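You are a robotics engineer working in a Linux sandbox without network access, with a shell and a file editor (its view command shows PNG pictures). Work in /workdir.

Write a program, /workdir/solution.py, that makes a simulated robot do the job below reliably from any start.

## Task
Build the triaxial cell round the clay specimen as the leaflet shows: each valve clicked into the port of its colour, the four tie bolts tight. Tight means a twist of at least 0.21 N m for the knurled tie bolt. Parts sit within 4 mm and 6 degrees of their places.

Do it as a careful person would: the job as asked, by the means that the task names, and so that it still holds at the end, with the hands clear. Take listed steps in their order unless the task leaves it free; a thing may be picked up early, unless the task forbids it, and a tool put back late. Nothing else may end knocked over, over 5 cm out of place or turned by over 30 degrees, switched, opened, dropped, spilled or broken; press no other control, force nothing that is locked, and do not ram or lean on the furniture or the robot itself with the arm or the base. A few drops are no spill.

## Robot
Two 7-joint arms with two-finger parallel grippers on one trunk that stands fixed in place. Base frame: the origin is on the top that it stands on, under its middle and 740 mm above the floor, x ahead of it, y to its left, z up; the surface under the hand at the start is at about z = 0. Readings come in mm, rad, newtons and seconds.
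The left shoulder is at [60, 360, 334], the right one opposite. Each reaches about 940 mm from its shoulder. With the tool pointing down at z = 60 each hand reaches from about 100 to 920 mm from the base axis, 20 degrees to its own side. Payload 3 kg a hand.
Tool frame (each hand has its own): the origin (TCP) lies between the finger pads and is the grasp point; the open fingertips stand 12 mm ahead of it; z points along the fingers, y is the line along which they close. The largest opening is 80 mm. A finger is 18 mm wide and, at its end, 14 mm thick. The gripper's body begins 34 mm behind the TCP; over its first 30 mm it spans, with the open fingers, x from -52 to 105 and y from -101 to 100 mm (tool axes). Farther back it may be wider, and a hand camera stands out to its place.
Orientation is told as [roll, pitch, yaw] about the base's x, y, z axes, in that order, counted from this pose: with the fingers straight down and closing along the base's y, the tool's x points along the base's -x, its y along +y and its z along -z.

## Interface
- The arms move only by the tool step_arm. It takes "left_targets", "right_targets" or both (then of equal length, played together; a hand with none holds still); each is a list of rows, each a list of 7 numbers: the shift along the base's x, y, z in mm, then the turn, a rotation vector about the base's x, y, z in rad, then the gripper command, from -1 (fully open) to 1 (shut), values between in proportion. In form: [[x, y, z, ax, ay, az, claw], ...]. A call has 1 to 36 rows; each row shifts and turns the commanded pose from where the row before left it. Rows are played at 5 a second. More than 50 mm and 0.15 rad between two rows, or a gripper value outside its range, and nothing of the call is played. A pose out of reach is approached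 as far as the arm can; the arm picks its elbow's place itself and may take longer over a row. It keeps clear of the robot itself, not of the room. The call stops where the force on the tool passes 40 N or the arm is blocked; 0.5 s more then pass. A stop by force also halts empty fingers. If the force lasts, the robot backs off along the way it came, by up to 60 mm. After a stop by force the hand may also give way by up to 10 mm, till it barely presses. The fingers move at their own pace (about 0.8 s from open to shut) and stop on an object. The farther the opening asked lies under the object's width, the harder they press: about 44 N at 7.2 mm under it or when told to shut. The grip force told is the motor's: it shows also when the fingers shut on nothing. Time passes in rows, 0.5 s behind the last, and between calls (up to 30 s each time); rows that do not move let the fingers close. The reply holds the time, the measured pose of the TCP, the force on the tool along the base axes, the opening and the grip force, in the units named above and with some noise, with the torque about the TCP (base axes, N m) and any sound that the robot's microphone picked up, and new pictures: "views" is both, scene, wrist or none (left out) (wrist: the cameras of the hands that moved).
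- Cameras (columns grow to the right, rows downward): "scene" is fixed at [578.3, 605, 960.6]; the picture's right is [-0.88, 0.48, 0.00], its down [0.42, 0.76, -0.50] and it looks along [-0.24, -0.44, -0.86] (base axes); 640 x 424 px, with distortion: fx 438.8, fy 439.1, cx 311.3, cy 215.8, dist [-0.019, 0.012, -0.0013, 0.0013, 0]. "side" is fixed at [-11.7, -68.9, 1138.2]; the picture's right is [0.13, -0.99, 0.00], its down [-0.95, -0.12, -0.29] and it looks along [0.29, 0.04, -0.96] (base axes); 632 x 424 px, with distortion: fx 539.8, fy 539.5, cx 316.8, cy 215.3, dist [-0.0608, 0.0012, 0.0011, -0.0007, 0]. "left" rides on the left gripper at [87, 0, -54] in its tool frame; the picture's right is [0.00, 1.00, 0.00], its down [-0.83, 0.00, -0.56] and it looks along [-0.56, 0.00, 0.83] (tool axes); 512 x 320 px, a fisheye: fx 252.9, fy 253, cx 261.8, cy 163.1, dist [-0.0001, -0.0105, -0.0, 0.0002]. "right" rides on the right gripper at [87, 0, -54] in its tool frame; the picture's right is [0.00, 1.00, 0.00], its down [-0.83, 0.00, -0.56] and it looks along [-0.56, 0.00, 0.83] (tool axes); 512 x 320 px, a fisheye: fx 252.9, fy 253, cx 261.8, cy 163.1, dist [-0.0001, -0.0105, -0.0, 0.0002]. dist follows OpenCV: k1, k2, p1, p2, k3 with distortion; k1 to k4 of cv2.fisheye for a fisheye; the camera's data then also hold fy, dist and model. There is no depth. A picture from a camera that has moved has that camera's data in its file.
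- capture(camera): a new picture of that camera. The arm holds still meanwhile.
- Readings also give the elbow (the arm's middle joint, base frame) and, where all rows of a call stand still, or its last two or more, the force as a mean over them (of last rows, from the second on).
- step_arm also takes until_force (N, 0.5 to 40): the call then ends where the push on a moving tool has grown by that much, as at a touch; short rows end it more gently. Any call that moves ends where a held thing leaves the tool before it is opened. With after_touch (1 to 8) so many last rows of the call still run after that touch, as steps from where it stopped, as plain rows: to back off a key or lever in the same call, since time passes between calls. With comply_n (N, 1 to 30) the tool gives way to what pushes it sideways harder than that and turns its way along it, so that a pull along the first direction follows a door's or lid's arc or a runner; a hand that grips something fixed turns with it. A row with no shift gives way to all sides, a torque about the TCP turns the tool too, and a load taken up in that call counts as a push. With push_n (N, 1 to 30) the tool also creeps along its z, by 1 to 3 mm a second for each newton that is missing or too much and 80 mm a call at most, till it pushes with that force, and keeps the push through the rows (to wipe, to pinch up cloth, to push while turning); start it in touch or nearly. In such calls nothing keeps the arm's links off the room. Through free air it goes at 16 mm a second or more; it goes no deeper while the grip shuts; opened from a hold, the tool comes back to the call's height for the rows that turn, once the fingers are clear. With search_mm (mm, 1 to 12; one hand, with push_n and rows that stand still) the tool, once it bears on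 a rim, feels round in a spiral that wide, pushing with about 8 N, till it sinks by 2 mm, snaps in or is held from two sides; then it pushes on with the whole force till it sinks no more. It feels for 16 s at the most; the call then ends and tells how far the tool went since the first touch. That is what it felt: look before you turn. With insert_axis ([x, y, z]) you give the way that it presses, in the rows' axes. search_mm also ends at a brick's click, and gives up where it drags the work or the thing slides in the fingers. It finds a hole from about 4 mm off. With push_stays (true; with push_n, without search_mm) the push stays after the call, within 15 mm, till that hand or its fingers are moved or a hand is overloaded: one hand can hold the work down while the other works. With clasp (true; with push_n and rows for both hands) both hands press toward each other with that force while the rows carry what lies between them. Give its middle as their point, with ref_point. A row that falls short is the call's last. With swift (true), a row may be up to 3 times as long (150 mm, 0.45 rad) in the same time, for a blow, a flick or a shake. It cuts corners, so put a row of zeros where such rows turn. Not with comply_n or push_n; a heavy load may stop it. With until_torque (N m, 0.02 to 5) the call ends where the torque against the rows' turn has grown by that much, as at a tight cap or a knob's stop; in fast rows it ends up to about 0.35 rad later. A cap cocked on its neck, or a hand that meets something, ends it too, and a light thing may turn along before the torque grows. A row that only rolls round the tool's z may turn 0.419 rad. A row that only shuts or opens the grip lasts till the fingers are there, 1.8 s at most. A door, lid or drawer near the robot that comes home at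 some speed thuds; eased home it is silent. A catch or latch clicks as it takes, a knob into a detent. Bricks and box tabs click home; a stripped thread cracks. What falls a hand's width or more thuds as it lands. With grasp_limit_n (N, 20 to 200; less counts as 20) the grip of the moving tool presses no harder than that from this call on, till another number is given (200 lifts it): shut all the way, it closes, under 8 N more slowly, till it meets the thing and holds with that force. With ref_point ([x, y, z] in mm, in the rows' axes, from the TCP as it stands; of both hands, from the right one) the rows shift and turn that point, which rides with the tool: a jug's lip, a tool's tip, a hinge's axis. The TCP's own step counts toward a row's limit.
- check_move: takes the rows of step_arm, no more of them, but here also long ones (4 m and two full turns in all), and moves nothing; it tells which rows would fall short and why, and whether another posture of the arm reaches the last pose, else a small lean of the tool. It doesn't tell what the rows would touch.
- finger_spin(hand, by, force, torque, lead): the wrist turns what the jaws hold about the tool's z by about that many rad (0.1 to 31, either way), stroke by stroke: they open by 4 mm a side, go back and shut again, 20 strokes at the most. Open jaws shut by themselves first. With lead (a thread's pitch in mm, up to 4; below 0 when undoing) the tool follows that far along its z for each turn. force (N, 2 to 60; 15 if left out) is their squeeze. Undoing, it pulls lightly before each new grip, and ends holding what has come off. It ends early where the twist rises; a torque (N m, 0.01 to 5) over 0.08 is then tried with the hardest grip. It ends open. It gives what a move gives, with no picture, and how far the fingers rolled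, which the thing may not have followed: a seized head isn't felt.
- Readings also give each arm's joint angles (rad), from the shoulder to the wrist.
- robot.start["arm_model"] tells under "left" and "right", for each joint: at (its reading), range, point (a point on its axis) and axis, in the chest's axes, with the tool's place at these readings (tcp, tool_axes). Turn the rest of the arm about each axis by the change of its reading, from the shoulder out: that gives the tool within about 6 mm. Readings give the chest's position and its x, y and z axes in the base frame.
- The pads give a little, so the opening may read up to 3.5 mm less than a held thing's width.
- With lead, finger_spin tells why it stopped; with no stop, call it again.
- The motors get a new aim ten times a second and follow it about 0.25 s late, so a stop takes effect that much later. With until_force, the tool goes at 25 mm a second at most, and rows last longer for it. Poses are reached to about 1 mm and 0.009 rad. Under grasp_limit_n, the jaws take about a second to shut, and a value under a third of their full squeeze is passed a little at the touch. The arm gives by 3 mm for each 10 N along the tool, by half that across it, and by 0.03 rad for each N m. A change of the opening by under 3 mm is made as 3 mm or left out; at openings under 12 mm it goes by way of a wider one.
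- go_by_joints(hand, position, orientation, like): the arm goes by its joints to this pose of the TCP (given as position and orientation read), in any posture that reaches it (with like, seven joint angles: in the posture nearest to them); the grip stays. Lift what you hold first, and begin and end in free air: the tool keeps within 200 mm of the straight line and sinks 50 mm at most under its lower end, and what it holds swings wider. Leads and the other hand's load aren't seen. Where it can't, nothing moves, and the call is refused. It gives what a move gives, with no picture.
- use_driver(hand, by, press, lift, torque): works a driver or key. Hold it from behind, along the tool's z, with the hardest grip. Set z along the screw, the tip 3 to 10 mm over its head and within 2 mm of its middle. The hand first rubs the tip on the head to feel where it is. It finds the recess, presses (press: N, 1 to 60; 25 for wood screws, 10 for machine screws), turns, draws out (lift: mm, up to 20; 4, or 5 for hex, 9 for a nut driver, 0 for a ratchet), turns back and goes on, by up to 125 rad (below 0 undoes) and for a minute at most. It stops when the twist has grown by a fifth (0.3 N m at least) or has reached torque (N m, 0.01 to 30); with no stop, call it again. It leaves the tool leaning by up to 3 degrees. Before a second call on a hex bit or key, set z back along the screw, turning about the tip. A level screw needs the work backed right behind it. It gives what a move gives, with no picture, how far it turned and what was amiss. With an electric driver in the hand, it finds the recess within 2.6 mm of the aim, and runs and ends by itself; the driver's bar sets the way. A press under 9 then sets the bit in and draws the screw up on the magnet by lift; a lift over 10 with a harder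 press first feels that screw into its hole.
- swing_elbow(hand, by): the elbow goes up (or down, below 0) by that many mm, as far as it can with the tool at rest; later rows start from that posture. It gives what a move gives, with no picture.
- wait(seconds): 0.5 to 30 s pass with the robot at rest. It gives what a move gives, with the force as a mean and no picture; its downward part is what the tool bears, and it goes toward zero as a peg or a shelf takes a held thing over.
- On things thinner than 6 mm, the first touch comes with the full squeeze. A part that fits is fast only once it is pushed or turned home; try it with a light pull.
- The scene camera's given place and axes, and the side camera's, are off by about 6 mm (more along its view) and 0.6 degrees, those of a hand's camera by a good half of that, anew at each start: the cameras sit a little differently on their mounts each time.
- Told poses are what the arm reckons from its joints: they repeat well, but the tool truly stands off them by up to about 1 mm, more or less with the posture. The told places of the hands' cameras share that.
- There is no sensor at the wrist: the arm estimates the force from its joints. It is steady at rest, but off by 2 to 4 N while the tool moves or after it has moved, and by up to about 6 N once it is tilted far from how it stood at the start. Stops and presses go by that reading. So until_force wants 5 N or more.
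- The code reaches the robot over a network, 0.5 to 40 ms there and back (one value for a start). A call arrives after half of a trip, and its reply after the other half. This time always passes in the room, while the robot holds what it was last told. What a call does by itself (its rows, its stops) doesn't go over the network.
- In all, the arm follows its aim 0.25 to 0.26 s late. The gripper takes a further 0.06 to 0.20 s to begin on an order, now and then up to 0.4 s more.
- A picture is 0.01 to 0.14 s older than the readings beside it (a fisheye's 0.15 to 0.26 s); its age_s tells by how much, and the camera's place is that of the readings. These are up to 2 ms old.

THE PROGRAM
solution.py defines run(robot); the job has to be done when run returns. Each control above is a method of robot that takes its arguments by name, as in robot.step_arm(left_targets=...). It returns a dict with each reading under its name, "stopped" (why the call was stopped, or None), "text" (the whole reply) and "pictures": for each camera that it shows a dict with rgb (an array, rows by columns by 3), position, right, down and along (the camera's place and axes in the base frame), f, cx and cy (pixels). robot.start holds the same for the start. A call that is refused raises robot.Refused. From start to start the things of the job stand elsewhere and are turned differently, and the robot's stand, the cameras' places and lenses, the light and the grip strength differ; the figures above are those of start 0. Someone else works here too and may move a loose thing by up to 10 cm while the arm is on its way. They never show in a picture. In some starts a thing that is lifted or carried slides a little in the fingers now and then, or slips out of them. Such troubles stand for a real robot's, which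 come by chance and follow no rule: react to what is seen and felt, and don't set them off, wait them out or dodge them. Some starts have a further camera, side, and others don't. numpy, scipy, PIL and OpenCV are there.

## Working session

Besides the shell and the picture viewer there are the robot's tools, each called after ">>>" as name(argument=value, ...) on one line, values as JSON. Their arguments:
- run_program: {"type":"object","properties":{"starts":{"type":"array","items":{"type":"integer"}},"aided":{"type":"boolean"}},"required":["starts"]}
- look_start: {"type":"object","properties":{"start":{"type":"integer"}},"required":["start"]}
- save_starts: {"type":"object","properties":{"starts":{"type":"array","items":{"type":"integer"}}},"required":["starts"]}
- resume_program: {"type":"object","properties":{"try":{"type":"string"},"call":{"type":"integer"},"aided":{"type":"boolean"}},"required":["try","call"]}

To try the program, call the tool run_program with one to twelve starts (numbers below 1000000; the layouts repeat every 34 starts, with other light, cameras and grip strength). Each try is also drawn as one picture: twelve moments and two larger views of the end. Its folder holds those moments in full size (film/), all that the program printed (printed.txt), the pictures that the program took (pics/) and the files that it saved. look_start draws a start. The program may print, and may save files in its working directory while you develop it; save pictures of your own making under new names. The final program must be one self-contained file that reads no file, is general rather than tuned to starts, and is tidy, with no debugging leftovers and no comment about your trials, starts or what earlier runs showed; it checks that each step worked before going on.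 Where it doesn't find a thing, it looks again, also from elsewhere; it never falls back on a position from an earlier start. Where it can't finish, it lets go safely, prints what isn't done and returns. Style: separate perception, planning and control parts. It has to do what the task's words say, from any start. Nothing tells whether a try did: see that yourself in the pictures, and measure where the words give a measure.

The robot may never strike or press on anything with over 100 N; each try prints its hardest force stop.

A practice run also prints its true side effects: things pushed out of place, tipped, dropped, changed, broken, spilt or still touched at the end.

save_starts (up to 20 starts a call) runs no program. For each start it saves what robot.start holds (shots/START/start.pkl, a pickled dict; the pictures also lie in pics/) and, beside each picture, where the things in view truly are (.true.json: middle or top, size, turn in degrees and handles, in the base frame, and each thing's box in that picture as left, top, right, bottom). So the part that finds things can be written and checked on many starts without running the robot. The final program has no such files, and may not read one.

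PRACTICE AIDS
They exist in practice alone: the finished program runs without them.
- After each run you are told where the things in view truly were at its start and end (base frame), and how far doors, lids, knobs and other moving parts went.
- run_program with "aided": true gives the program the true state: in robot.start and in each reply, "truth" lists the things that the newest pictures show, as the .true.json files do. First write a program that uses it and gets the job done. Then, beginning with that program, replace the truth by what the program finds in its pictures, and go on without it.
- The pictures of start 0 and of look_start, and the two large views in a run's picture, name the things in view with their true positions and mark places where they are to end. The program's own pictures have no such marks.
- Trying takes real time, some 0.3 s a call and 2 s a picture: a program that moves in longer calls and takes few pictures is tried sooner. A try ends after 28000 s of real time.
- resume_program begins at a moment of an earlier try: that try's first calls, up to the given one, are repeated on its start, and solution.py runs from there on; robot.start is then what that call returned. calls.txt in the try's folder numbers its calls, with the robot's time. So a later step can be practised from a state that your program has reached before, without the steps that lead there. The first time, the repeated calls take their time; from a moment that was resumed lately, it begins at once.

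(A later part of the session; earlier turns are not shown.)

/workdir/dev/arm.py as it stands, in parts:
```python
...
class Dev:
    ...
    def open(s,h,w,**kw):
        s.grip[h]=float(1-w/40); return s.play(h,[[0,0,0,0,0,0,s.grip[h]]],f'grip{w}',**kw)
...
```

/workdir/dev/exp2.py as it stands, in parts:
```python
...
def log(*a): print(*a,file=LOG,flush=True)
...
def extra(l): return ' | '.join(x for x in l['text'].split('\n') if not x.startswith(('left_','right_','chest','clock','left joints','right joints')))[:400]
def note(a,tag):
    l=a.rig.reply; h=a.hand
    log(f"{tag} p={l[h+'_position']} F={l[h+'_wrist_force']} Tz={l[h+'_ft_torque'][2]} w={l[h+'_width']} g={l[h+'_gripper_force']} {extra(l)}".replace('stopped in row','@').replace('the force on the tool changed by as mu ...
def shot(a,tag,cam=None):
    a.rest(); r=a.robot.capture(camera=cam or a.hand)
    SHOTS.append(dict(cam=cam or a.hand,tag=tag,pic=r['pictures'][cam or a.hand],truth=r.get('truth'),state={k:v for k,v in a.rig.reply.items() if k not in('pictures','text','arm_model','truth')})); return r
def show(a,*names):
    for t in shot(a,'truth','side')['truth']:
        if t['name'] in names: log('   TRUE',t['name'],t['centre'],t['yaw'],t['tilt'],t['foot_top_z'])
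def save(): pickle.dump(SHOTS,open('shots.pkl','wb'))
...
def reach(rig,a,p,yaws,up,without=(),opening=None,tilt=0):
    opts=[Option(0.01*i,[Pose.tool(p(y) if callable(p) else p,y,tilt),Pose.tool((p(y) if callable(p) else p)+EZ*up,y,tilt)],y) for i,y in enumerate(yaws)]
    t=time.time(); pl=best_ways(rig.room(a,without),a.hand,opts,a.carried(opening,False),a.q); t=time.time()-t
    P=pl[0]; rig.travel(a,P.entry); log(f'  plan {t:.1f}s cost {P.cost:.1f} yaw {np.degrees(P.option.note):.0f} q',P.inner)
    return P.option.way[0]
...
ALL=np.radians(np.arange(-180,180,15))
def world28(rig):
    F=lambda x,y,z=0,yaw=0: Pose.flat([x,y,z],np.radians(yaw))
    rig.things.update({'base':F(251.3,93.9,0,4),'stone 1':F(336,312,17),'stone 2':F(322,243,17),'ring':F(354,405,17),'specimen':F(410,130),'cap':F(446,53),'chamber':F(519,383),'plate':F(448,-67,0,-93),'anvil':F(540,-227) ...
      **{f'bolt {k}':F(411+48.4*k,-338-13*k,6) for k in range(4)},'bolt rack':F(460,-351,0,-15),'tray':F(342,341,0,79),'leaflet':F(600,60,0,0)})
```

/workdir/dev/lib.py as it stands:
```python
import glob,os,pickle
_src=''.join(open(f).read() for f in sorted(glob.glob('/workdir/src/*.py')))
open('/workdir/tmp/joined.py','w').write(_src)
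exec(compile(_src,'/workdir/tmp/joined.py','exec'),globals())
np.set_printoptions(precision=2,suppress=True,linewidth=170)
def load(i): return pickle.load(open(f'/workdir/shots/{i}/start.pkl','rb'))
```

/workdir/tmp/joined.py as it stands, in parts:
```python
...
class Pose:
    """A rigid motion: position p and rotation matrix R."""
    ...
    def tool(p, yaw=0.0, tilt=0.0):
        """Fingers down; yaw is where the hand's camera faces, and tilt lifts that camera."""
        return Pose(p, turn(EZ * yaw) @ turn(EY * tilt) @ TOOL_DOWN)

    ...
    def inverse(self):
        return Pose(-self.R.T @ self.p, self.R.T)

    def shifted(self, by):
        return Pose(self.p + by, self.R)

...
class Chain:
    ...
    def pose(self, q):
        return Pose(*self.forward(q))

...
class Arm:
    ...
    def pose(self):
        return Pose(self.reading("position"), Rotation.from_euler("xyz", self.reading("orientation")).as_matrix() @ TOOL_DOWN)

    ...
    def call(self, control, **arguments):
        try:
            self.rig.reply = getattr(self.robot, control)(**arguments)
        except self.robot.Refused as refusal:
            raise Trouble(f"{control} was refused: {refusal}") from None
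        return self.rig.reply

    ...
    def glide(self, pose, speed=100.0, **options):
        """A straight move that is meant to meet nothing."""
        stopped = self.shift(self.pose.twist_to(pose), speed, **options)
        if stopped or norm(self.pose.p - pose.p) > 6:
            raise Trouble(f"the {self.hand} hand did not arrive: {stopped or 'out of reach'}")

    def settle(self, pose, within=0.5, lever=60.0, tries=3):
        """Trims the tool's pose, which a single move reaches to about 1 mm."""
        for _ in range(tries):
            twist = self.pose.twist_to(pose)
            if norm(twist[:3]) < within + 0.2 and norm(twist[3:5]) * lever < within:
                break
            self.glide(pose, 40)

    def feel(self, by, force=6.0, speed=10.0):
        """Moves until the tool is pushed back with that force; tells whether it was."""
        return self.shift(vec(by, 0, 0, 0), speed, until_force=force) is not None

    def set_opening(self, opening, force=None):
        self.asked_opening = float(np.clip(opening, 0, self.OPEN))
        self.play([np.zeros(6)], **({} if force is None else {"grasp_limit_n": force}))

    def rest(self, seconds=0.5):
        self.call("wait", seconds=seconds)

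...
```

View /workdir/tmp/sheet.jpg

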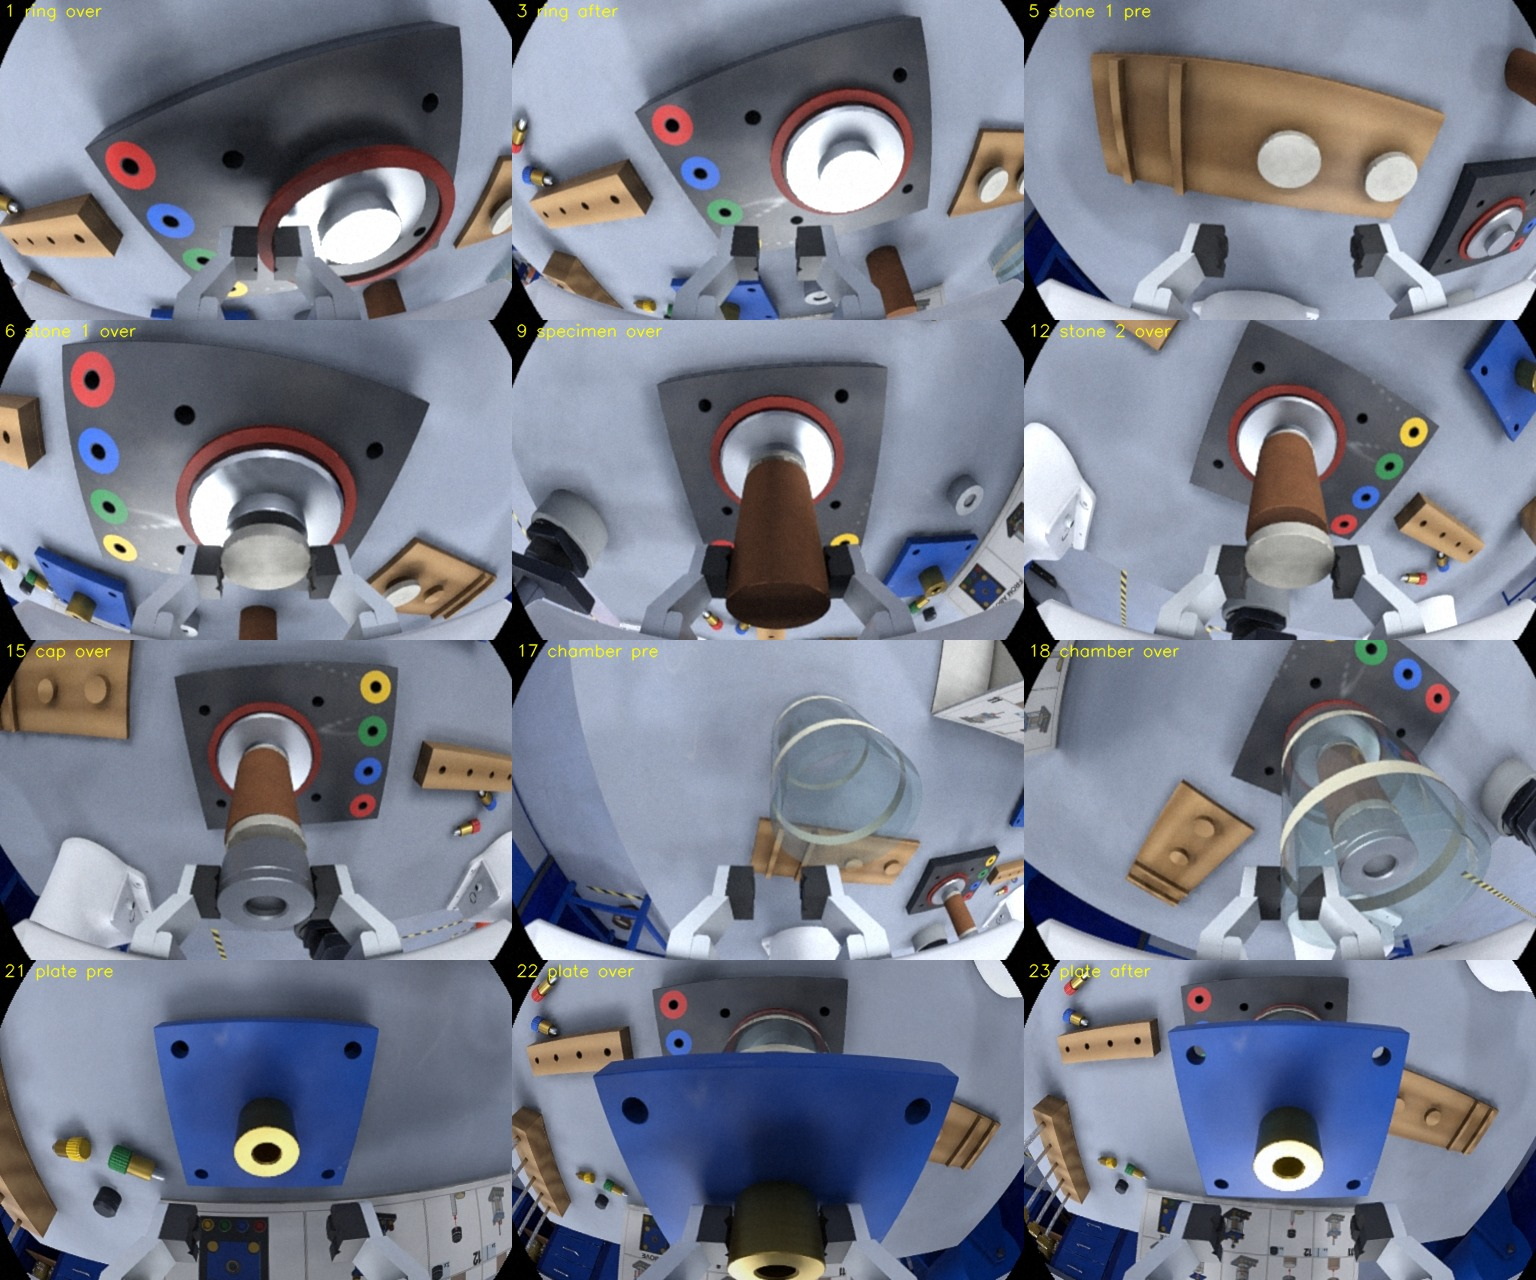

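```bash
cd /workdir && cat >> dev/exp2.py <<'E'
class X:
    def __init__(s,rig): s.rig=rig; s.T=rig.things; s.A=s.T['base'].p
    def pick(s,a,name,p,yaws,w,force,up=60,without=()):
        rig,T=s.rig,s.T
        a.set_opening(w); g=reach(rig,a,p,yaws,up,(name,'tray',*without),w); shot(a,name+' pre'); a.glide(g,50); a.settle(g); a.set_opening(0,force); note(a,name+' grip')
        a.load=name; a.held=a.pose.inverse()*T.pop(name); a.glide(g.shifted(EZ*up),50); note(a,'lifted'); shot(a,name+' lifted')
    def over(s,a,z,yaws=ALL,up=40,xy=None,without=None,stop=8):
        h=a.held; xy=s.A if xy is None else xy
        g=reach(s.rig,a,lambda y: vec(xy[:2],z)-Pose.tool([0,0,0],y).R@h.p,yaws,up,tuple(s.T) if without is None else without); g2=g.shifted(EZ*stop); a.glide(g2,50); a.settle(g2); shot(a,a.load+' over'); return g
    def drop(s,a,w,up=50):
        s.T[a.load]=a.pose*a.held; a.load=None; a.set_opening(w); a.glide(a.pose.shifted(EZ*up),50)
E
cat > solution.py <<'E'
import sys; sys.path.insert(0,'/workdir/dev')
from exp2 import *
def run(robot):
  try:
    rig=Rig(robot); world28(rig); rig.things.update(pickle.load(open('/workdir/runs/011_start28/T.pkl','rb'))); T=rig.things; L,R=rig.arms['left'],rig.arms['right']; x=X(rig); a=R
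    for k in range(4):
        n=f'bolt {k}'
        x.pick(R,n,vec(T[n].p[:2],190),ALL,44,200,up=70,without=('bolt rack',))
        h=T['base'](BOLT_HOLES[k])
        g=x.over(a,180,xy=h,up=40,stop=5)
        t=a.feel(-25*EZ,6,10); note(a,f'plate hole {t}'); shot(a,'in plate')
        if t: break
        t=a.feel(-125*EZ,8,25); note(a,f'down {t}'); shot(a,'near base')
        t=t or a.feel(-25*EZ,6,10); note(a,f'down {t}'); shot(a,'on base')
        for i in range(5):
            r=a.call('finger_spin',hand=a.hand,by=25,force=20,torque=[0.3,0.3,0.26,0.35][k],lead=1.25); note(a,'spin'); log('     ',r['clock'],[k for k in r if not k.startswith(('left','right'))], r['stopped'])
            show(a,'knurled tie bolt')
            if r['stopped'] or 'twist' in extra(r): break
        a.held=a.pose.inverse()*Pose(vec(h[:2],12)); x.drop(a,44); shot(a,'after')
    pickle.dump(T,open('T.pkl','wb'))
  finally: save()
E
```

```text
(no output)
```

>>> resume_program(try="011_start28", call=155, aided=true)

```text
start 28: the program ran to its end; ended at 581 s after 64 calls; force stops 1, the hardest at 40 N; side effects: wj bolt1 is still touched; picture: runs/012_start28/film.png
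truly, at the start (base frame, mm): cell base middle [253.0, 69.0, 22.0], turned 4.0 degrees; porous stone middle [336.0, 312.0, 20.0], turned -101.0 degrees; porous stone middle [322.0, 243.0, 20.0], turned -101.0 degrees; clay specimen middle [410.0, 130.0, 38.0], turned 143.0 degrees; specimen top cap middle [446.0, 53.0, 11.0], turned -131.0 degrees; seal ring middle [354.0, 405.0, 20.0], turned -101.0 degrees; clear chamber middle [519.0, 383.0, 70.0], turned 89.0 degrees; top plate middle [448.0, -67.0, 23.0], turned -93.0 degrees; loading piston middle [363.0, -325.0, 64.0], turned -105.0 degrees; piston anvil middle [540.0, -227.0, 11.0], turned -155.0 degrees; red valve middle [152.0, -191.0, 9.0], turned -177.0 degrees; blue valve middle [205.0, -203.0, 9.0], turned -11.0 degrees; green valve middle [491.0, -168.0, 9.0], turned -29.0 degrees; yellow valve middle [472.0, -237.0, 9.0], turned -16.0 degrees; knurled tie bolt middle [411.0, -338.0, 102.0], turned -105.0 degrees; knurled tie bolt middle [460.0, -351.0, 102.0], turned -105.0 degrees
truly, at the end (base frame, mm): cell base middle [252.0, 68.0, 22.0], turned 5.0 degrees; porous stone middle [250.0, 92.0, 47.0], turned 94.0 degrees; porous stone middle [250.0, 92.0, 130.0], turned 110.0 degrees; clay specimen middle [250.0, 93.0, 88.0], turned 114.0 degrees; specimen top cap middle [250.0, 92.0, 143.0], turned -146.0 degrees; seal ring middle [249.0, 92.0, 25.0], turned 76.0 degrees; clear chamber middle [249.0, 91.0, 97.0], turned 31.0 degrees; top plate middle [249.0, 90.0, 187.0], turned -86.0 degrees; loading piston middle [363.0, -325.0, 64.0], turned -105.0 degrees; piston anvil middle [540.0, -227.0, 11.0], turned -155.0 degrees; red valve middle [152.0, -191.0, 9.0], turned -177.0 degrees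; blue valve middle [205.0, -203.0, 9.0], turned -11.0 degrees; green valve middle [491.0, -168.0, 9.0], turned -29.0 degrees; yellow valve middle [472.0, -237.0, 9.0], turned -16.0 degrees; knurled tie bolt middle [210.0, 44.0, 107.0], turned 110.0 degrees; knurled tie bolt middle [293.0, 143.0, 283.0], turned -74.0 degrees
```

```bash
cd /workdir && cut -c1-430 runs/012_start28/log.txt | grep -v "gj err" | sed 's/stops so far: 1, the hardest at 40 N//'; cd dev; python3 sheet.py 012 "[i for i,s in enumerate(S) if s['tag']!='truth']" 3 1
```

```text
  plan 0.2s cost 0.7 yaw -60 q [-0.05 -0.35  0.13  2.86  0.07  0.63  1.06]
bolt 0 grip p=[411.0, -337.6, 189.7] F=[0.8, -0.4, -0.1] Tz=0.06 w=27.2 g=37.7 
lifted p=[411.0, -337.6, 260.1] F=[-0.9, -0.7, -1.3] Tz=-0.06 w=27.0 g=37.9 
  plan 0.1s cost 0.5 yaw -15 q [ 0.46 -0.48  0.68  2.37  0.32  1.18  1.21]
plate hole False p=[210.0, 47.2, 344.0] F=[-0.2, -2.0, -1.0] Tz=-0.09 w=27.0 g=38.2 
down False p=[210.4, 46.7, 218.9] F=[-0.3, -0.6, -0.3] Tz=0.03 w=27.0 g=37.4 
down True p=[210.4, 46.2, 202.9] F=[3.0, 4.1, -5.3] Tz=-0.11 w=27.2 g=38.0  | @ 10 (right hand): touch
spin p=[211.0, 43.4, 208.7] F=[1.4, -0.7, 1.1] Tz=0.07 w=41.8 g=0.0  | fingers rolled: 16.581 | strokes: 6
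      293.6 ['stopped', 'text', 'clock', 'chest position', 'chest axes', 'stops so far', 'fingers rolled', 'strokes', 'truth', 'pictures'] None
   TRUE knurled tie bolt [211.0, 43.0, 118.0] 69.0 1 [22.0, 214.0]
   TRUE knurled tie bolt [460.0, -351.0, 102.0] -105.0 0 [6.0, 197.0]
spin p=[209.9, 43.3, 206.6] F=[0.8, 0.0, 1.2] Tz=0.03 w=41.8 g=0.1  | fingers rolled: 15.708 | strokes: 6
      356.1 ['stopped', 'text', 'clock', 'chest position', 'chest axes', 'stops so far', 'fingers rolled', 'strokes', 'truth', 'pictures'] None
   TRUE knurled tie bolt [211.0, 43.0, 118.0] -111.0 1 [22.0, 214.0]
   TRUE knurled tie bolt [460.0, -351.0, 102.0] -105.0 0 [6.0, 197.0]
spin p=[210.2, 44.8, 203.3] F=[1.2, -1.6, -0.1] Tz=-0.04 w=41.8 g=0.0  | fingers rolled: 15.708 | strokes: 6
      419.2 ['stopped', 'text', 'clock', 'chest position', 'chest axes', 'stops so far', 'fingers rolled', 'strokes', 'truth', 'pictures'] None
   TRUE knurled tie bolt [210.0, 44.0, 113.0] 68.0 0 [17.0, 208.0]
   TRUE knurled tie bolt [460.0, -351.0, 102.0] -105.0 0 [6.0, 197.0]
spin p=[210.2, 44.7, 198.7] F=[0.3, -0.7, 1.1] Tz=-0.12 w=42.0 g=0.1  | fingers rolled: 15.708 | strokes: 6
      482.8 ['stopped', 'text', 'clock', 'chest position', 'chest axes', 'stops so far', 'fingers rolled', 'strokes', 'truth', 'pictures'] None
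   TRUE knurled tie bolt [210.0, 44.0, 110.0] -112.0 0 [14.0, 205.0]
   TRUE knurled tie bolt [460.0, -351.0, 102.0] -105.0 0 [6.0, 197.0]
spin p=[209.3, 44.5, 194.6] F=[0.2, -0.4, -0.3] Tz=-0.03 w=42.2 g=0.0  | fingers rolled: 15.097 | strokes: 7 | stopped: the twist at the wrist rose to the torque asked for
      553.8 ['stopped', 'text', 'clock', 'chest position', 'chest axes', 'stops so far', 'fingers rolled', 'strokes', 'truth', 'pictures'] the twist at the wrist rose to the torque asked for
   TRUE knurled tie bolt [210.0, 44.0, 107.0] 111.0 0 [11.0, 202.0]
   TRUE knurled tie bolt [460.0, -351.0, 102.0] -105.0 0 [6.0, 197.0]
  plan 0.2s cost 0.4 yaw -45 q [-0.23 -0.2   0.26  2.71  0.09  0.63  0.74]
bolt 1 grip p=[459.3, -350.6, 190.0] F=[2.1, 0.3, -0.7] Tz=-0.01 w=27.6 g=37.8 
lifted p=[459.7, -350.8, 260.1] F=[0.6, 0.1, -1.2] Tz=-0.13 w=28.0 g=38.6 
  plan 0.2s cost 0.9 yaw -15 q [-0.32 -0.04  1.44  1.99  0.04  1.16  1.37]
plate hole True p=[292.9, 143.3, 371.2] F=[-0.5, 0.1, 4.5] Tz=-0.15 w=28.0 g=38.1  | @ 3 (right hand): touch
```

View /workdir/tmp/sheet.jpg

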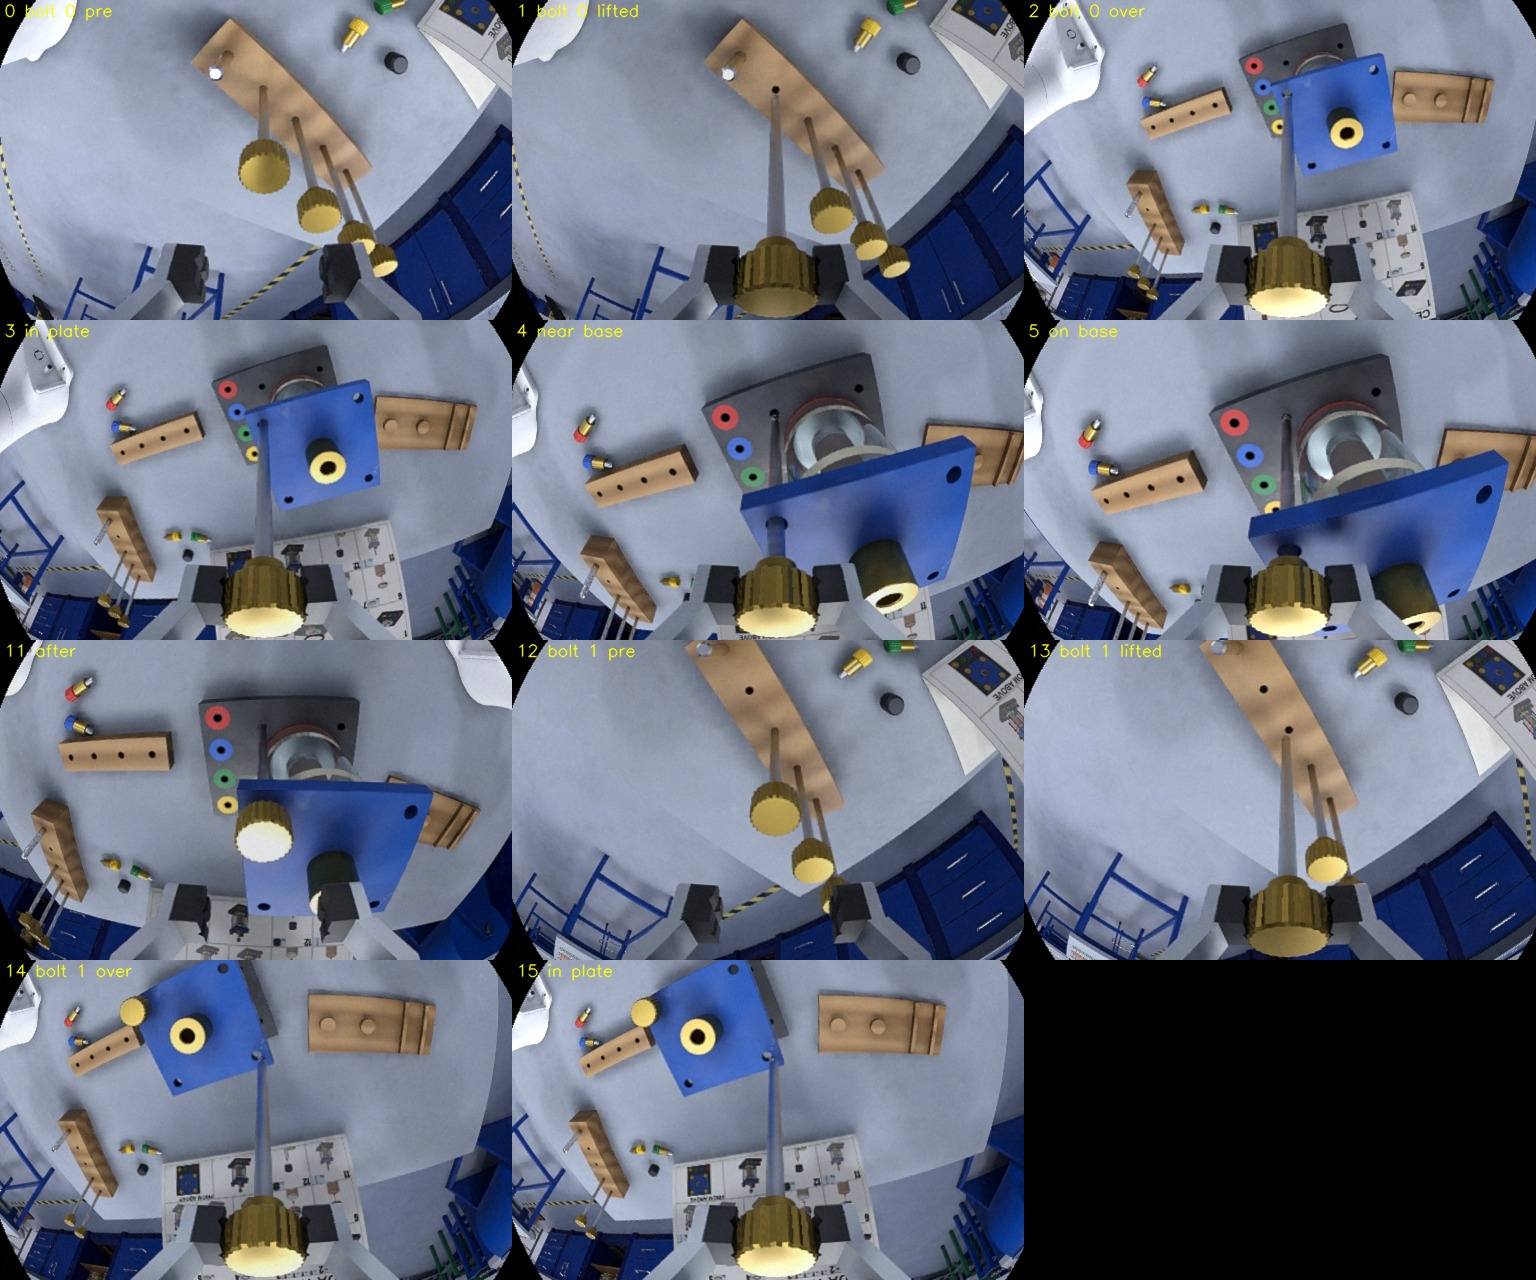

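```bash
cd /workdir/dev; python3 - <<'E'
import pickle
S=pickle.load(open('/workdir/runs/012_start28/shots.pkl','rb'))
for i,s in enumerate(S):
    print(i,s['tag'],[(t['name'][:9],t['centre'],t['yaw'],t['tilt']) for t in s['truth'] if t['name'] in('top plate','cell base','clear chamber') or (t['name'].startswith('knur') and t['centre'][1]>-100)])
E
cat ../runs/012_start28/calls.txt | sed -n '168,200p' | tr '\n' ';'; ls -la --time-style=full-iso ../runs/012_start28/pics | sed -n '4,40p' | awk '{print $7,$9}' | grep png | tr '\n' ';'
```

```text
0 bolt 0 pre [('cell base', [253.0, 69.0, 22.0], 4.0, 0), ('clear cha', [252.0, 93.0, 97.0], 29.0, 0), ('top plate', [251.0, 93.0, 184.0], -87.0, 0)]
1 bolt 0 lifted [('cell base', [253.0, 69.0, 22.0], 4.0, 0), ('clear cha', [252.0, 93.0, 97.0], 29.0, 0), ('top plate', [251.0, 93.0, 184.0], -87.0, 0)]
2 bolt 0 over [('cell base', [253.0, 69.0, 22.0], 4.0, 0), ('clear cha', [252.0, 93.0, 97.0], 29.0, 0), ('top plate', [251.0, 93.0, 184.0], -87.0, 0), ('knurled t', [211.0, 47.0, 281.0], -60.0, 0)]
3 in plate [('cell base', [253.0, 69.0, 22.0], 4.0, 0), ('clear cha', [252.0, 93.0, 97.0], 29.0, 0), ('top plate', [251.0, 93.0, 184.0], -87.0, 0), ('knurled t', [210.0, 47.0, 256.0], -60.0, 0)]
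4 near base [('cell base', [253.0, 69.0, 22.0], 4.0, 0), ('clear cha', [252.0, 93.0, 97.0], 29.0, 0), ('top plate', [251.0, 93.0, 184.0], -87.0, 0), ('knurled t', [211.0, 47.0, 131.0], -60.0, 0)]
5 on base [('cell base', [253.0, 69.0, 22.0], 4.0, 0), ('clear cha', [251.0, 93.0, 97.0], 29.0, 0), ('top plate', [251.0, 93.0, 184.0], -87.0, 0), ('knurled t', [210.0, 46.0, 115.0], -60.0, 0)]
6 truth [('cell base', [253.0, 69.0, 22.0], 4.0, 0), ('clear cha', [250.0, 93.0, 97.0], 31.0, 0), ('top plate', [250.0, 92.0, 184.0], -83.0, 0), ('knurled t', [211.0, 43.0, 118.0], 69.0, 1)]
7 truth [('cell base', [253.0, 69.0, 22.0], 4.0, 0), ('clear cha', [250.0, 93.0, 97.0], 31.0, 0), ('top plate', [250.0, 92.0, 184.0], -83.0, 0), ('knurled t', [211.0, 43.0, 118.0], -111.0, 1)]
8 truth [('cell base', [252.0, 68.0, 22.0], 5.0, 0), ('clear cha', [249.0, 91.0, 97.0], 31.0, 0), ('top plate', [249.0, 91.0, 184.0], -85.0, 0), ('knurled t', [210.0, 44.0, 113.0], 68.0, 0)]
9 truth [('cell base', [252.0, 68.0, 22.0], 5.0, 0), ('clear cha', [249.0, 91.0, 97.0], 31.0, 0), ('top plate', [249.0, 91.0, 184.0], -85.0, 0), ('knurled t', [210.0, 44.0, 110.0], -112.0, 0)]
10 truth [('cell base', [252.0, 68.0, 22.0], 5.0, 0), ('clear cha', [249.0, 91.0, 97.0], 31.0, 0), ('top plate', [249.0, 90.0, 187.0], -86.0, 5), ('knurled t', [210.0, 44.0, 107.0], 111.0, 0)]
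11 after [('cell base', [252.0, 68.0, 22.0], 5.0, 0), ('clear cha', [249.0, 91.0, 97.0], 31.0, 0), ('top plate', [249.0, 90.0, 187.0], -86.0, 5), ('knurled t', [210.0, 44.0, 107.0], 111.0, 0)]
12 bolt 1 pre [('cell base', [252.0, 68.0, 22.0], 5.0, 0), ('clear cha', [249.0, 91.0, 97.0], 31.0, 0), ('top plate', [249.0, 90.0, 187.0], -86.0, 5), ('knurled t', [210.0, 44.0, 107.0], 111.0, 0)]
13 bolt 1 lifted [('cell base', [252.0, 68.0, 22.0], 5.0, 0), ('clear cha', [249.0, 91.0, 97.0], 31.0, 0), ('top plate', [249.0, 90.0, 187.0], -86.0, 5), ('knurled t', [210.0, 44.0, 107.0], 111.0, 0)]
14 bolt 1 over [('cell base', [252.0, 68.0, 22.0], 5.0, 0), ('clear cha', [249.0, 91.0, 97.0], 31.0, 0), ('top plate', [249.0, 90.0, 187.0], -86.0, 4), ('knurled t', [210.0, 44.0, 107.0], 111.0, 0), ('knurled t', [293.0, 142.0, 282.0], -74.0, 0)]
15 in plate [('cell base', [252.0, 68.0, 22.0], 5.0, 0), ('clear cha', [249.0, 91.0, 97.0], 31.0, 0), ('top plate', [249.0, 90.0, 187.0], -86.0, 4), ('knurled t', [210.0, 44.0, 107.0], 110.0, 0), ('knurled t', [293.0, 143.0, 283.0], -74.0, 0)]
168 216.1 s step_arm;169 217.2 s wait;170 217.2 s capture;171 220.3 s step_arm;172 221.3 s wait;173 221.3 s capture;174 226.8 s step_arm;175 227.9 s wait;176 227.9 s capture;177 230.4 s step_arm;178 231.5 s wait;179 231.5 s capture;180 293.6 s finger_spin;181 294.6 s wait;182 294.6 s capture;183 356.1 s finger_spin;184 357.1 s wait;185 357.1 s capture;186 419.2 s finger_spin;187 420.2 s wait;188 420.2 s capture;189 482.8 s finger_spin;190 483.9 s wait;191 483.9 s capture;192 553.8 s finger_spin;193 554.8 s wait;194 554.8 s capture;195 555.5 s step_arm;196 557.1 s step_arm;197 558.1 s wait;198 558.1 s capture;199 558.8 s step_arm;200 561.5 s go_by_joints;00:00:00.000000000 190_right.png;00:00:00.000000000 196_right.png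;00:00:00.000000000 201_right.png;00:00:00.000000000 204_right.png;00:00:00.000000000 208_right.png;00:00:00.000000000 211_right.png;00:00:00.000000000 215_side.png;00:00:00.000000000 219_side.png;00:00:00.000000000 223_side.png;00:00:00.000000000 227_side.png;00:00:00.000000000 231_side.png;00:00:00.000000000 235_right.png;00:00:00.000000000 239_right.png;00:00:00.000000000 245_right.png;00:00:00.000000000 253_right.png;00:00:00.000000000 256_right.png;
```

```bash
cd /workdir && cat >> dev/exp2.py <<'E'
def tr(a,*names):
    log('      T',[(t['name'][:7],t['centre'],t['yaw'],t['tilt']) for t in a.rig.reply.get('truth',[]) if t['name'].startswith(names) and (not t['name'].startswith('knur') or t['centre'][1]>-100)])
_n=note
def note(a,tag):
    l=a.rig.reply; h=a.hand
    import re
    log(f"{tag} t={l['clock']} p={l[h+'_position']} o={l[h+'_orientation']} F={l[h+'_wrist_force']} M={l[h+'_ft_torque']} w={l[h+'_width']} g={l[h+'_gripper_force']} {re.sub(r'stops so far: [^|]*','',extra(l))}".replace('stopped in row','@').replace('the force on the tool changed by as much as was asked; the commanded pose now lies on the row\'s line, as far along as the tool got','touch'))
E
cat > solution.py <<'E'
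import sys; sys.path.insert(0,'/workdir/dev')
from exp2 import *
def run(robot):
  try:
    rig=Rig(robot); a=rig.arms['right']; a.asked_opening=0
    N=('knur','top p','cell b')
    a.rest(); note(a,'start'); tr(a,*N); log(a.q)
    for by in (0.3,1,1,2,3,3,6):
        r=a.call('finger_spin',hand=a.hand,by=by,force=20,torque=0.3,lead=1.25); note(a,f'spin {by}'); tr(a,*N); log(a.q)
  finally: save()
E
```

```text
(no output)
```

>>> resume_program(try="012_start28", call=178, aided=true)

```text
start 28: the program ran to its end; ended at 362 s after 8 calls; force stops 0; side effects: none; picture: runs/013_start28/film.png
truly, at the start (base frame, mm): cell base middle [253.0, 69.0, 22.0], turned 4.0 degrees; porous stone middle [336.0, 312.0, 20.0], turned -101.0 degrees; porous stone middle [322.0, 243.0, 20.0], turned -101.0 degrees; clay specimen middle [410.0, 130.0, 38.0], turned 143.0 degrees; specimen top cap middle [446.0, 53.0, 11.0], turned -131.0 degrees; seal ring middle [354.0, 405.0, 20.0], turned -101.0 degrees; clear chamber middle [519.0, 383.0, 70.0], turned 89.0 degrees; top plate middle [448.0, -67.0, 23.0], turned -93.0 degrees; loading piston middle [363.0, -325.0, 64.0], turned -105.0 degrees; piston anvil middle [540.0, -227.0, 11.0], turned -155.0 degrees; red valve middle [152.0, -191.0, 9.0], turned -177.0 degrees; blue valve middle [205.0, -203.0, 9.0], turned -11.0 degrees; green valve middle [491.0, -168.0, 9.0], turned -29.0 degrees; yellow valve middle [472.0, -237.0, 9.0], turned -16.0 degrees; knurled tie bolt middle [411.0, -338.0, 102.0], turned -105.0 degrees; knurled tie bolt middle [460.0, -351.0, 102.0], turned -105.0 degrees
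truly, at the end (base frame, mm): cell base middle [253.0, 69.0, 22.0], turned 4.0 degrees; porous stone middle [251.0, 94.0, 47.0], turned 94.0 degrees; clay specimen middle [252.0, 94.0, 88.0], turned 113.0 degrees; seal ring middle [251.0, 93.0, 25.0], turned 75.0 degrees; clear chamber middle [251.0, 93.0, 97.0], turned 29.0 degrees; top plate middle [251.0, 93.0, 184.0], turned -87.0 degrees; loading piston middle [363.0, -325.0, 64.0], turned -105.0 degrees; piston anvil middle [540.0, -227.0, 11.0], turned -155.0 degrees; red valve middle [152.0, -191.0, 9.0], turned -177.0 degrees; blue valve middle [205.0, -203.0, 9.0], turned -11.0 degrees; green valve middle [491.0, -168.0, 9.0], turned -29.0 degrees; yellow valve middle [472.0, -237.0, 9.0], turned -16.0 degrees; knurled tie bolt middle [211.0, 46.0, 111.0], turned 87.0 degrees; knurled tie bolt middle [460.0, -351.0, 102.0], turned -105.0 degrees; knurled tie bolt middle [508.0, -364.0, 102.0], turned -105.0 degrees; knurled tie bolt middle [556.0, -377.0, 102.0], turned -105.0 degrees
```

```bash
cd /workdir && cat runs/013*/log.txt
```

```text
start t=232.5 p=[210.3, 46.2, 203.1] o=[0.002, 0.0, -0.257] F=[3.2, 3.3, -7.2] M=[0.02, 0.29, -0.06] w=27.0 g=38.3 
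      T [('cell ba', [253.0, 69.0, 22.0], 4.0, 0), ('top pla', [251.0, 93.0, 184.0], -87.0, 0), ('knurled', [211.0, 46.0, 115.0], -60.0, 0)]
[ 0.4  -0.19  0.83  2.59  0.22  0.69  1.31]
spin 0.3 t=237.3 p=[209.9, 46.4, 203.0] o=[0.003, -0.01, -0.558] F=[0.4, -0.7, 0.8] M=[0.07, -0.04, 0.03] w=42.0 g=0.1 | fingers rolled: 0.297 | strokes: 1
      T [('cell ba', [253.0, 69.0, 22.0], 4.0, 0), ('top pla', [251.0, 93.0, 184.0], -87.0, 0), ('knurled', [211.0, 46.0, 115.0], -77.0, 0)]
[ 0.36 -0.2   0.88  2.59  0.23  0.69  1.61]
spin 1 t=251.6 p=[210.2, 46.6, 202.2] o=[-0.005, -0.02, -0.497] F=[-0.7, -0.9, 0.3] M=[0.01, -0.03, -0.07] w=42.0 g=0.1 | fingers rolled: 0.995 | strokes: 2
      T [('cell ba', [253.0, 69.0, 22.0], 4.0, 0), ('top pla', [251.0, 93.0, 184.0], -87.0, 0), ('knurled', [211.0, 46.0, 114.0], -134.0, 0)]
[ 0.31 -0.2   0.93  2.58  0.23  0.7   1.55]
spin 1 t=266.0 p=[210.8, 46.2, 202.2] o=[-0.01, -0.019, -0.435] F=[0.3, -0.5, 1.3] M=[0.0, -0.04, 0.07] w=42.2 g=0.0 | fingers rolled: 0.995 | strokes: 2
      T [('cell ba', [253.0, 69.0, 22.0], 4.0, 0), ('top pla', [251.0, 93.0, 184.0], -87.0, 0), ('knurled', [211.0, 46.0, 114.0], 169.0, 0)]
[ 0.18 -0.25  1.07  2.58  0.3   0.72  1.43]
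spin 2 t=288.4 p=[210.7, 46.3, 201.9] o=[-0.019, -0.019, -0.326] F=[-0.3, 0.0, 0.8] M=[-0.09, 0.03, -0.06] w=42.0 g=0.1 | fingers rolled: 2.007 | strokes: 3
      T [('cell ba', [253.0, 69.0, 22.0], 4.0, 0), ('top pla', [251.0, 93.0, 184.0], -87.0, 0), ('knurled', [211.0, 46.0, 114.0], 56.0, 0)]
[ 0.23 -0.22  1.02  2.58  0.26  0.72  1.36]
spin 3 t=311.6 p=[210.6, 46.3, 201.5] o=[-0.026, -0.024, -0.187] F=[0.4, 0.2, 0.5] M=[-0.05, 0.01, -0.08] w=42.0 g=0.0 | fingers rolled: 3.002 | strokes: 3
      T [('cell ba', [253.0, 69.0, 22.0], 4.0, 0), ('top pla', [251.0, 93.0, 184.0], -87.0, 0), ('knurled', [211.0, 46.0, 113.0], -116.0, 0)]
[ 0.18 -0.23  1.06  2.57  0.27  0.72  1.22]
spin 3 t=334.5 p=[210.7, 46.3, 201.9] o=[-0.031, -0.019, -0.054] F=[1.5, 0.3, 0.3] M=[-0.1, 0.18, -0.07] w=42.2 g=0.1 | fingers rolled: 3.002 | strokes: 3
      T [('cell ba', [253.0, 69.0, 22.0], 4.0, 0), ('top pla', [251.0, 93.0, 184.0], -87.0, 0), ('knurled', [211.0, 46.0, 113.0], 72.0, 0)]
[ 0.27 -0.2   0.97  2.57  0.21  0.72  1.12]
spin 6 t=361.9 p=[211.0, 46.3, 201.4] o=[-0.033, -0.009, 0.218] F=[0.0, -0.2, 1.0] M=[0.0, 0.01, -0.06] w=42.2 g=0.1 | fingers rolled: 6.004 | strokes: 3
      T [('cell ba', [253.0, 69.0, 22.0], 4.0, 0), ('top pla', [251.0, 93.0, 184.0], -87.0, 0), ('knurled', [211.0, 46.0, 111.0], 87.0, 0)]
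[ 0.38 -0.17  0.86  2.58  0.16  0.71  0.88]
```

```bash
cd /workdir && cat > solution.py <<'E'
import sys; sys.path.insert(0,'/workdir/dev')
from exp2 import *
def run(robot):
  try:
    rig=Rig(robot); world28(rig); rig.things.update(pickle.load(open('/workdir/runs/011_start28/T.pkl','rb'))); T=rig.things; L,R=rig.arms['left'],rig.arms['right']; x=X(rig); a=R
    N=('knur','top p','cell b')
    for k in range(4):
        n=f'bolt {k}'
        x.pick(R,n,vec(T[n].p[:2],190),ALL,44,200,up=70,without=('bolt rack',))
        h=T['base'](BOLT_HOLES[k])
        g=x.over(a,180,xy=h,up=40,stop=5)
        t=a.feel(-25*EZ,6,10); note(a,f'plate hole {t}')
        if t: return
        t=a.feel(-125*EZ,8,25); note(a,f'down {t}'); a.settle(Pose(vec(g.p[:2],a.pose.p[2]),g.R)); shot(a,'near base')
        t=t or a.feel(-25*EZ,6,10); note(a,f'down {t}'); shot(a,'on base'); tr(a,*N)
        x.drop(a,44,up=40); shot(a,'after'); tr(a,*N)
    for k in range(4):
        h=T['base'](BOLT_HOLES[k]); g=reach(rig,a,vec(h[:2],203),ALL,40,tuple(T),44); a.glide(g,50); a.settle(g)
        for i in range(2):
            r=a.call('finger_spin',hand=a.hand,by=15.7,force=20,torque=0.3,lead=1.25); note(a,'spin'); tr(a,*N)
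            a.asked_opening=44
        a.glide(a.pose.shifted(EZ*40)); shot(a,'spun')
    pickle.dump(T,open('T.pkl','wb'))
  finally: save()
E
```

```text
(no output)
```

>>> resume_program(try="011_start28", call=155, aided=true)

```text
start 28: the program ran to its end; ended at 869 s after 152 calls; force stops 1, the hardest at 40 N; side effects: none; picture: runs/014_start28/film.png
truly, at the start (base frame, mm): cell base middle [253.0, 69.0, 22.0], turned 4.0 degrees; porous stone middle [336.0, 312.0, 20.0], turned -101.0 degrees; porous stone middle [322.0, 243.0, 20.0], turned -101.0 degrees; clay specimen middle [410.0, 130.0, 38.0], turned 143.0 degrees; specimen top cap middle [446.0, 53.0, 11.0], turned -131.0 degrees; seal ring middle [354.0, 405.0, 20.0], turned -101.0 degrees; clear chamber middle [519.0, 383.0, 70.0], turned 89.0 degrees; top plate middle [448.0, -67.0, 23.0], turned -93.0 degrees; loading piston middle [363.0, -325.0, 64.0], turned -105.0 degrees; piston anvil middle [540.0, -227.0, 11.0], turned -155.0 degrees; red valve middle [152.0, -191.0, 9.0], turned -177.0 degrees; blue valve middle [205.0, -203.0, 9.0], turned -11.0 degrees; green valve middle [491.0, -168.0, 9.0], turned -29.0 degrees; yellow valve middle [472.0, -237.0, 9.0], turned -16.0 degrees; knurled tie bolt middle [411.0, -338.0, 102.0], turned -105.0 degrees; knurled tie bolt middle [460.0, -351.0, 102.0], turned -105.0 degrees
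truly, at the end (base frame, mm): cell base middle [252.0, 69.0, 22.0], turned 4.0 degrees; porous stone middle [251.0, 94.0, 47.0], turned 93.0 degrees; clay specimen middle [252.0, 95.0, 88.0], turned 112.0 degrees; seal ring middle [251.0, 93.0, 25.0], turned 74.0 degrees; clear chamber middle [251.0, 93.0, 97.0], turned 29.0 degrees; top plate middle [251.0, 93.0, 184.0], turned -87.0 degrees; loading piston middle [363.0, -325.0, 64.0], turned -105.0 degrees; piston anvil middle [540.0, -227.0, 11.0], turned -155.0 degrees; red valve middle [152.0, -191.0, 9.0], turned -177.0 degrees; blue valve middle [205.0, -203.0, 9.0], turned -11.0 degrees; green valve middle [491.0, -168.0, 9.0], turned -29.0 degrees; yellow valve middle [472.0, -237.0, 9.0], turned -16.0 degrees; knurled tie bolt middle [210.0, 46.0, 108.0], turned -57.0 degrees; knurled tie bolt middle [291.0, 140.0, 108.0], turned -54.0 degrees; knurled tie bolt middle [298.0, 52.0, 108.0], turned -78.0 degrees; knurled tie bolt middle [204.0, 134.0, 108.0], turned -60.0 degrees
```

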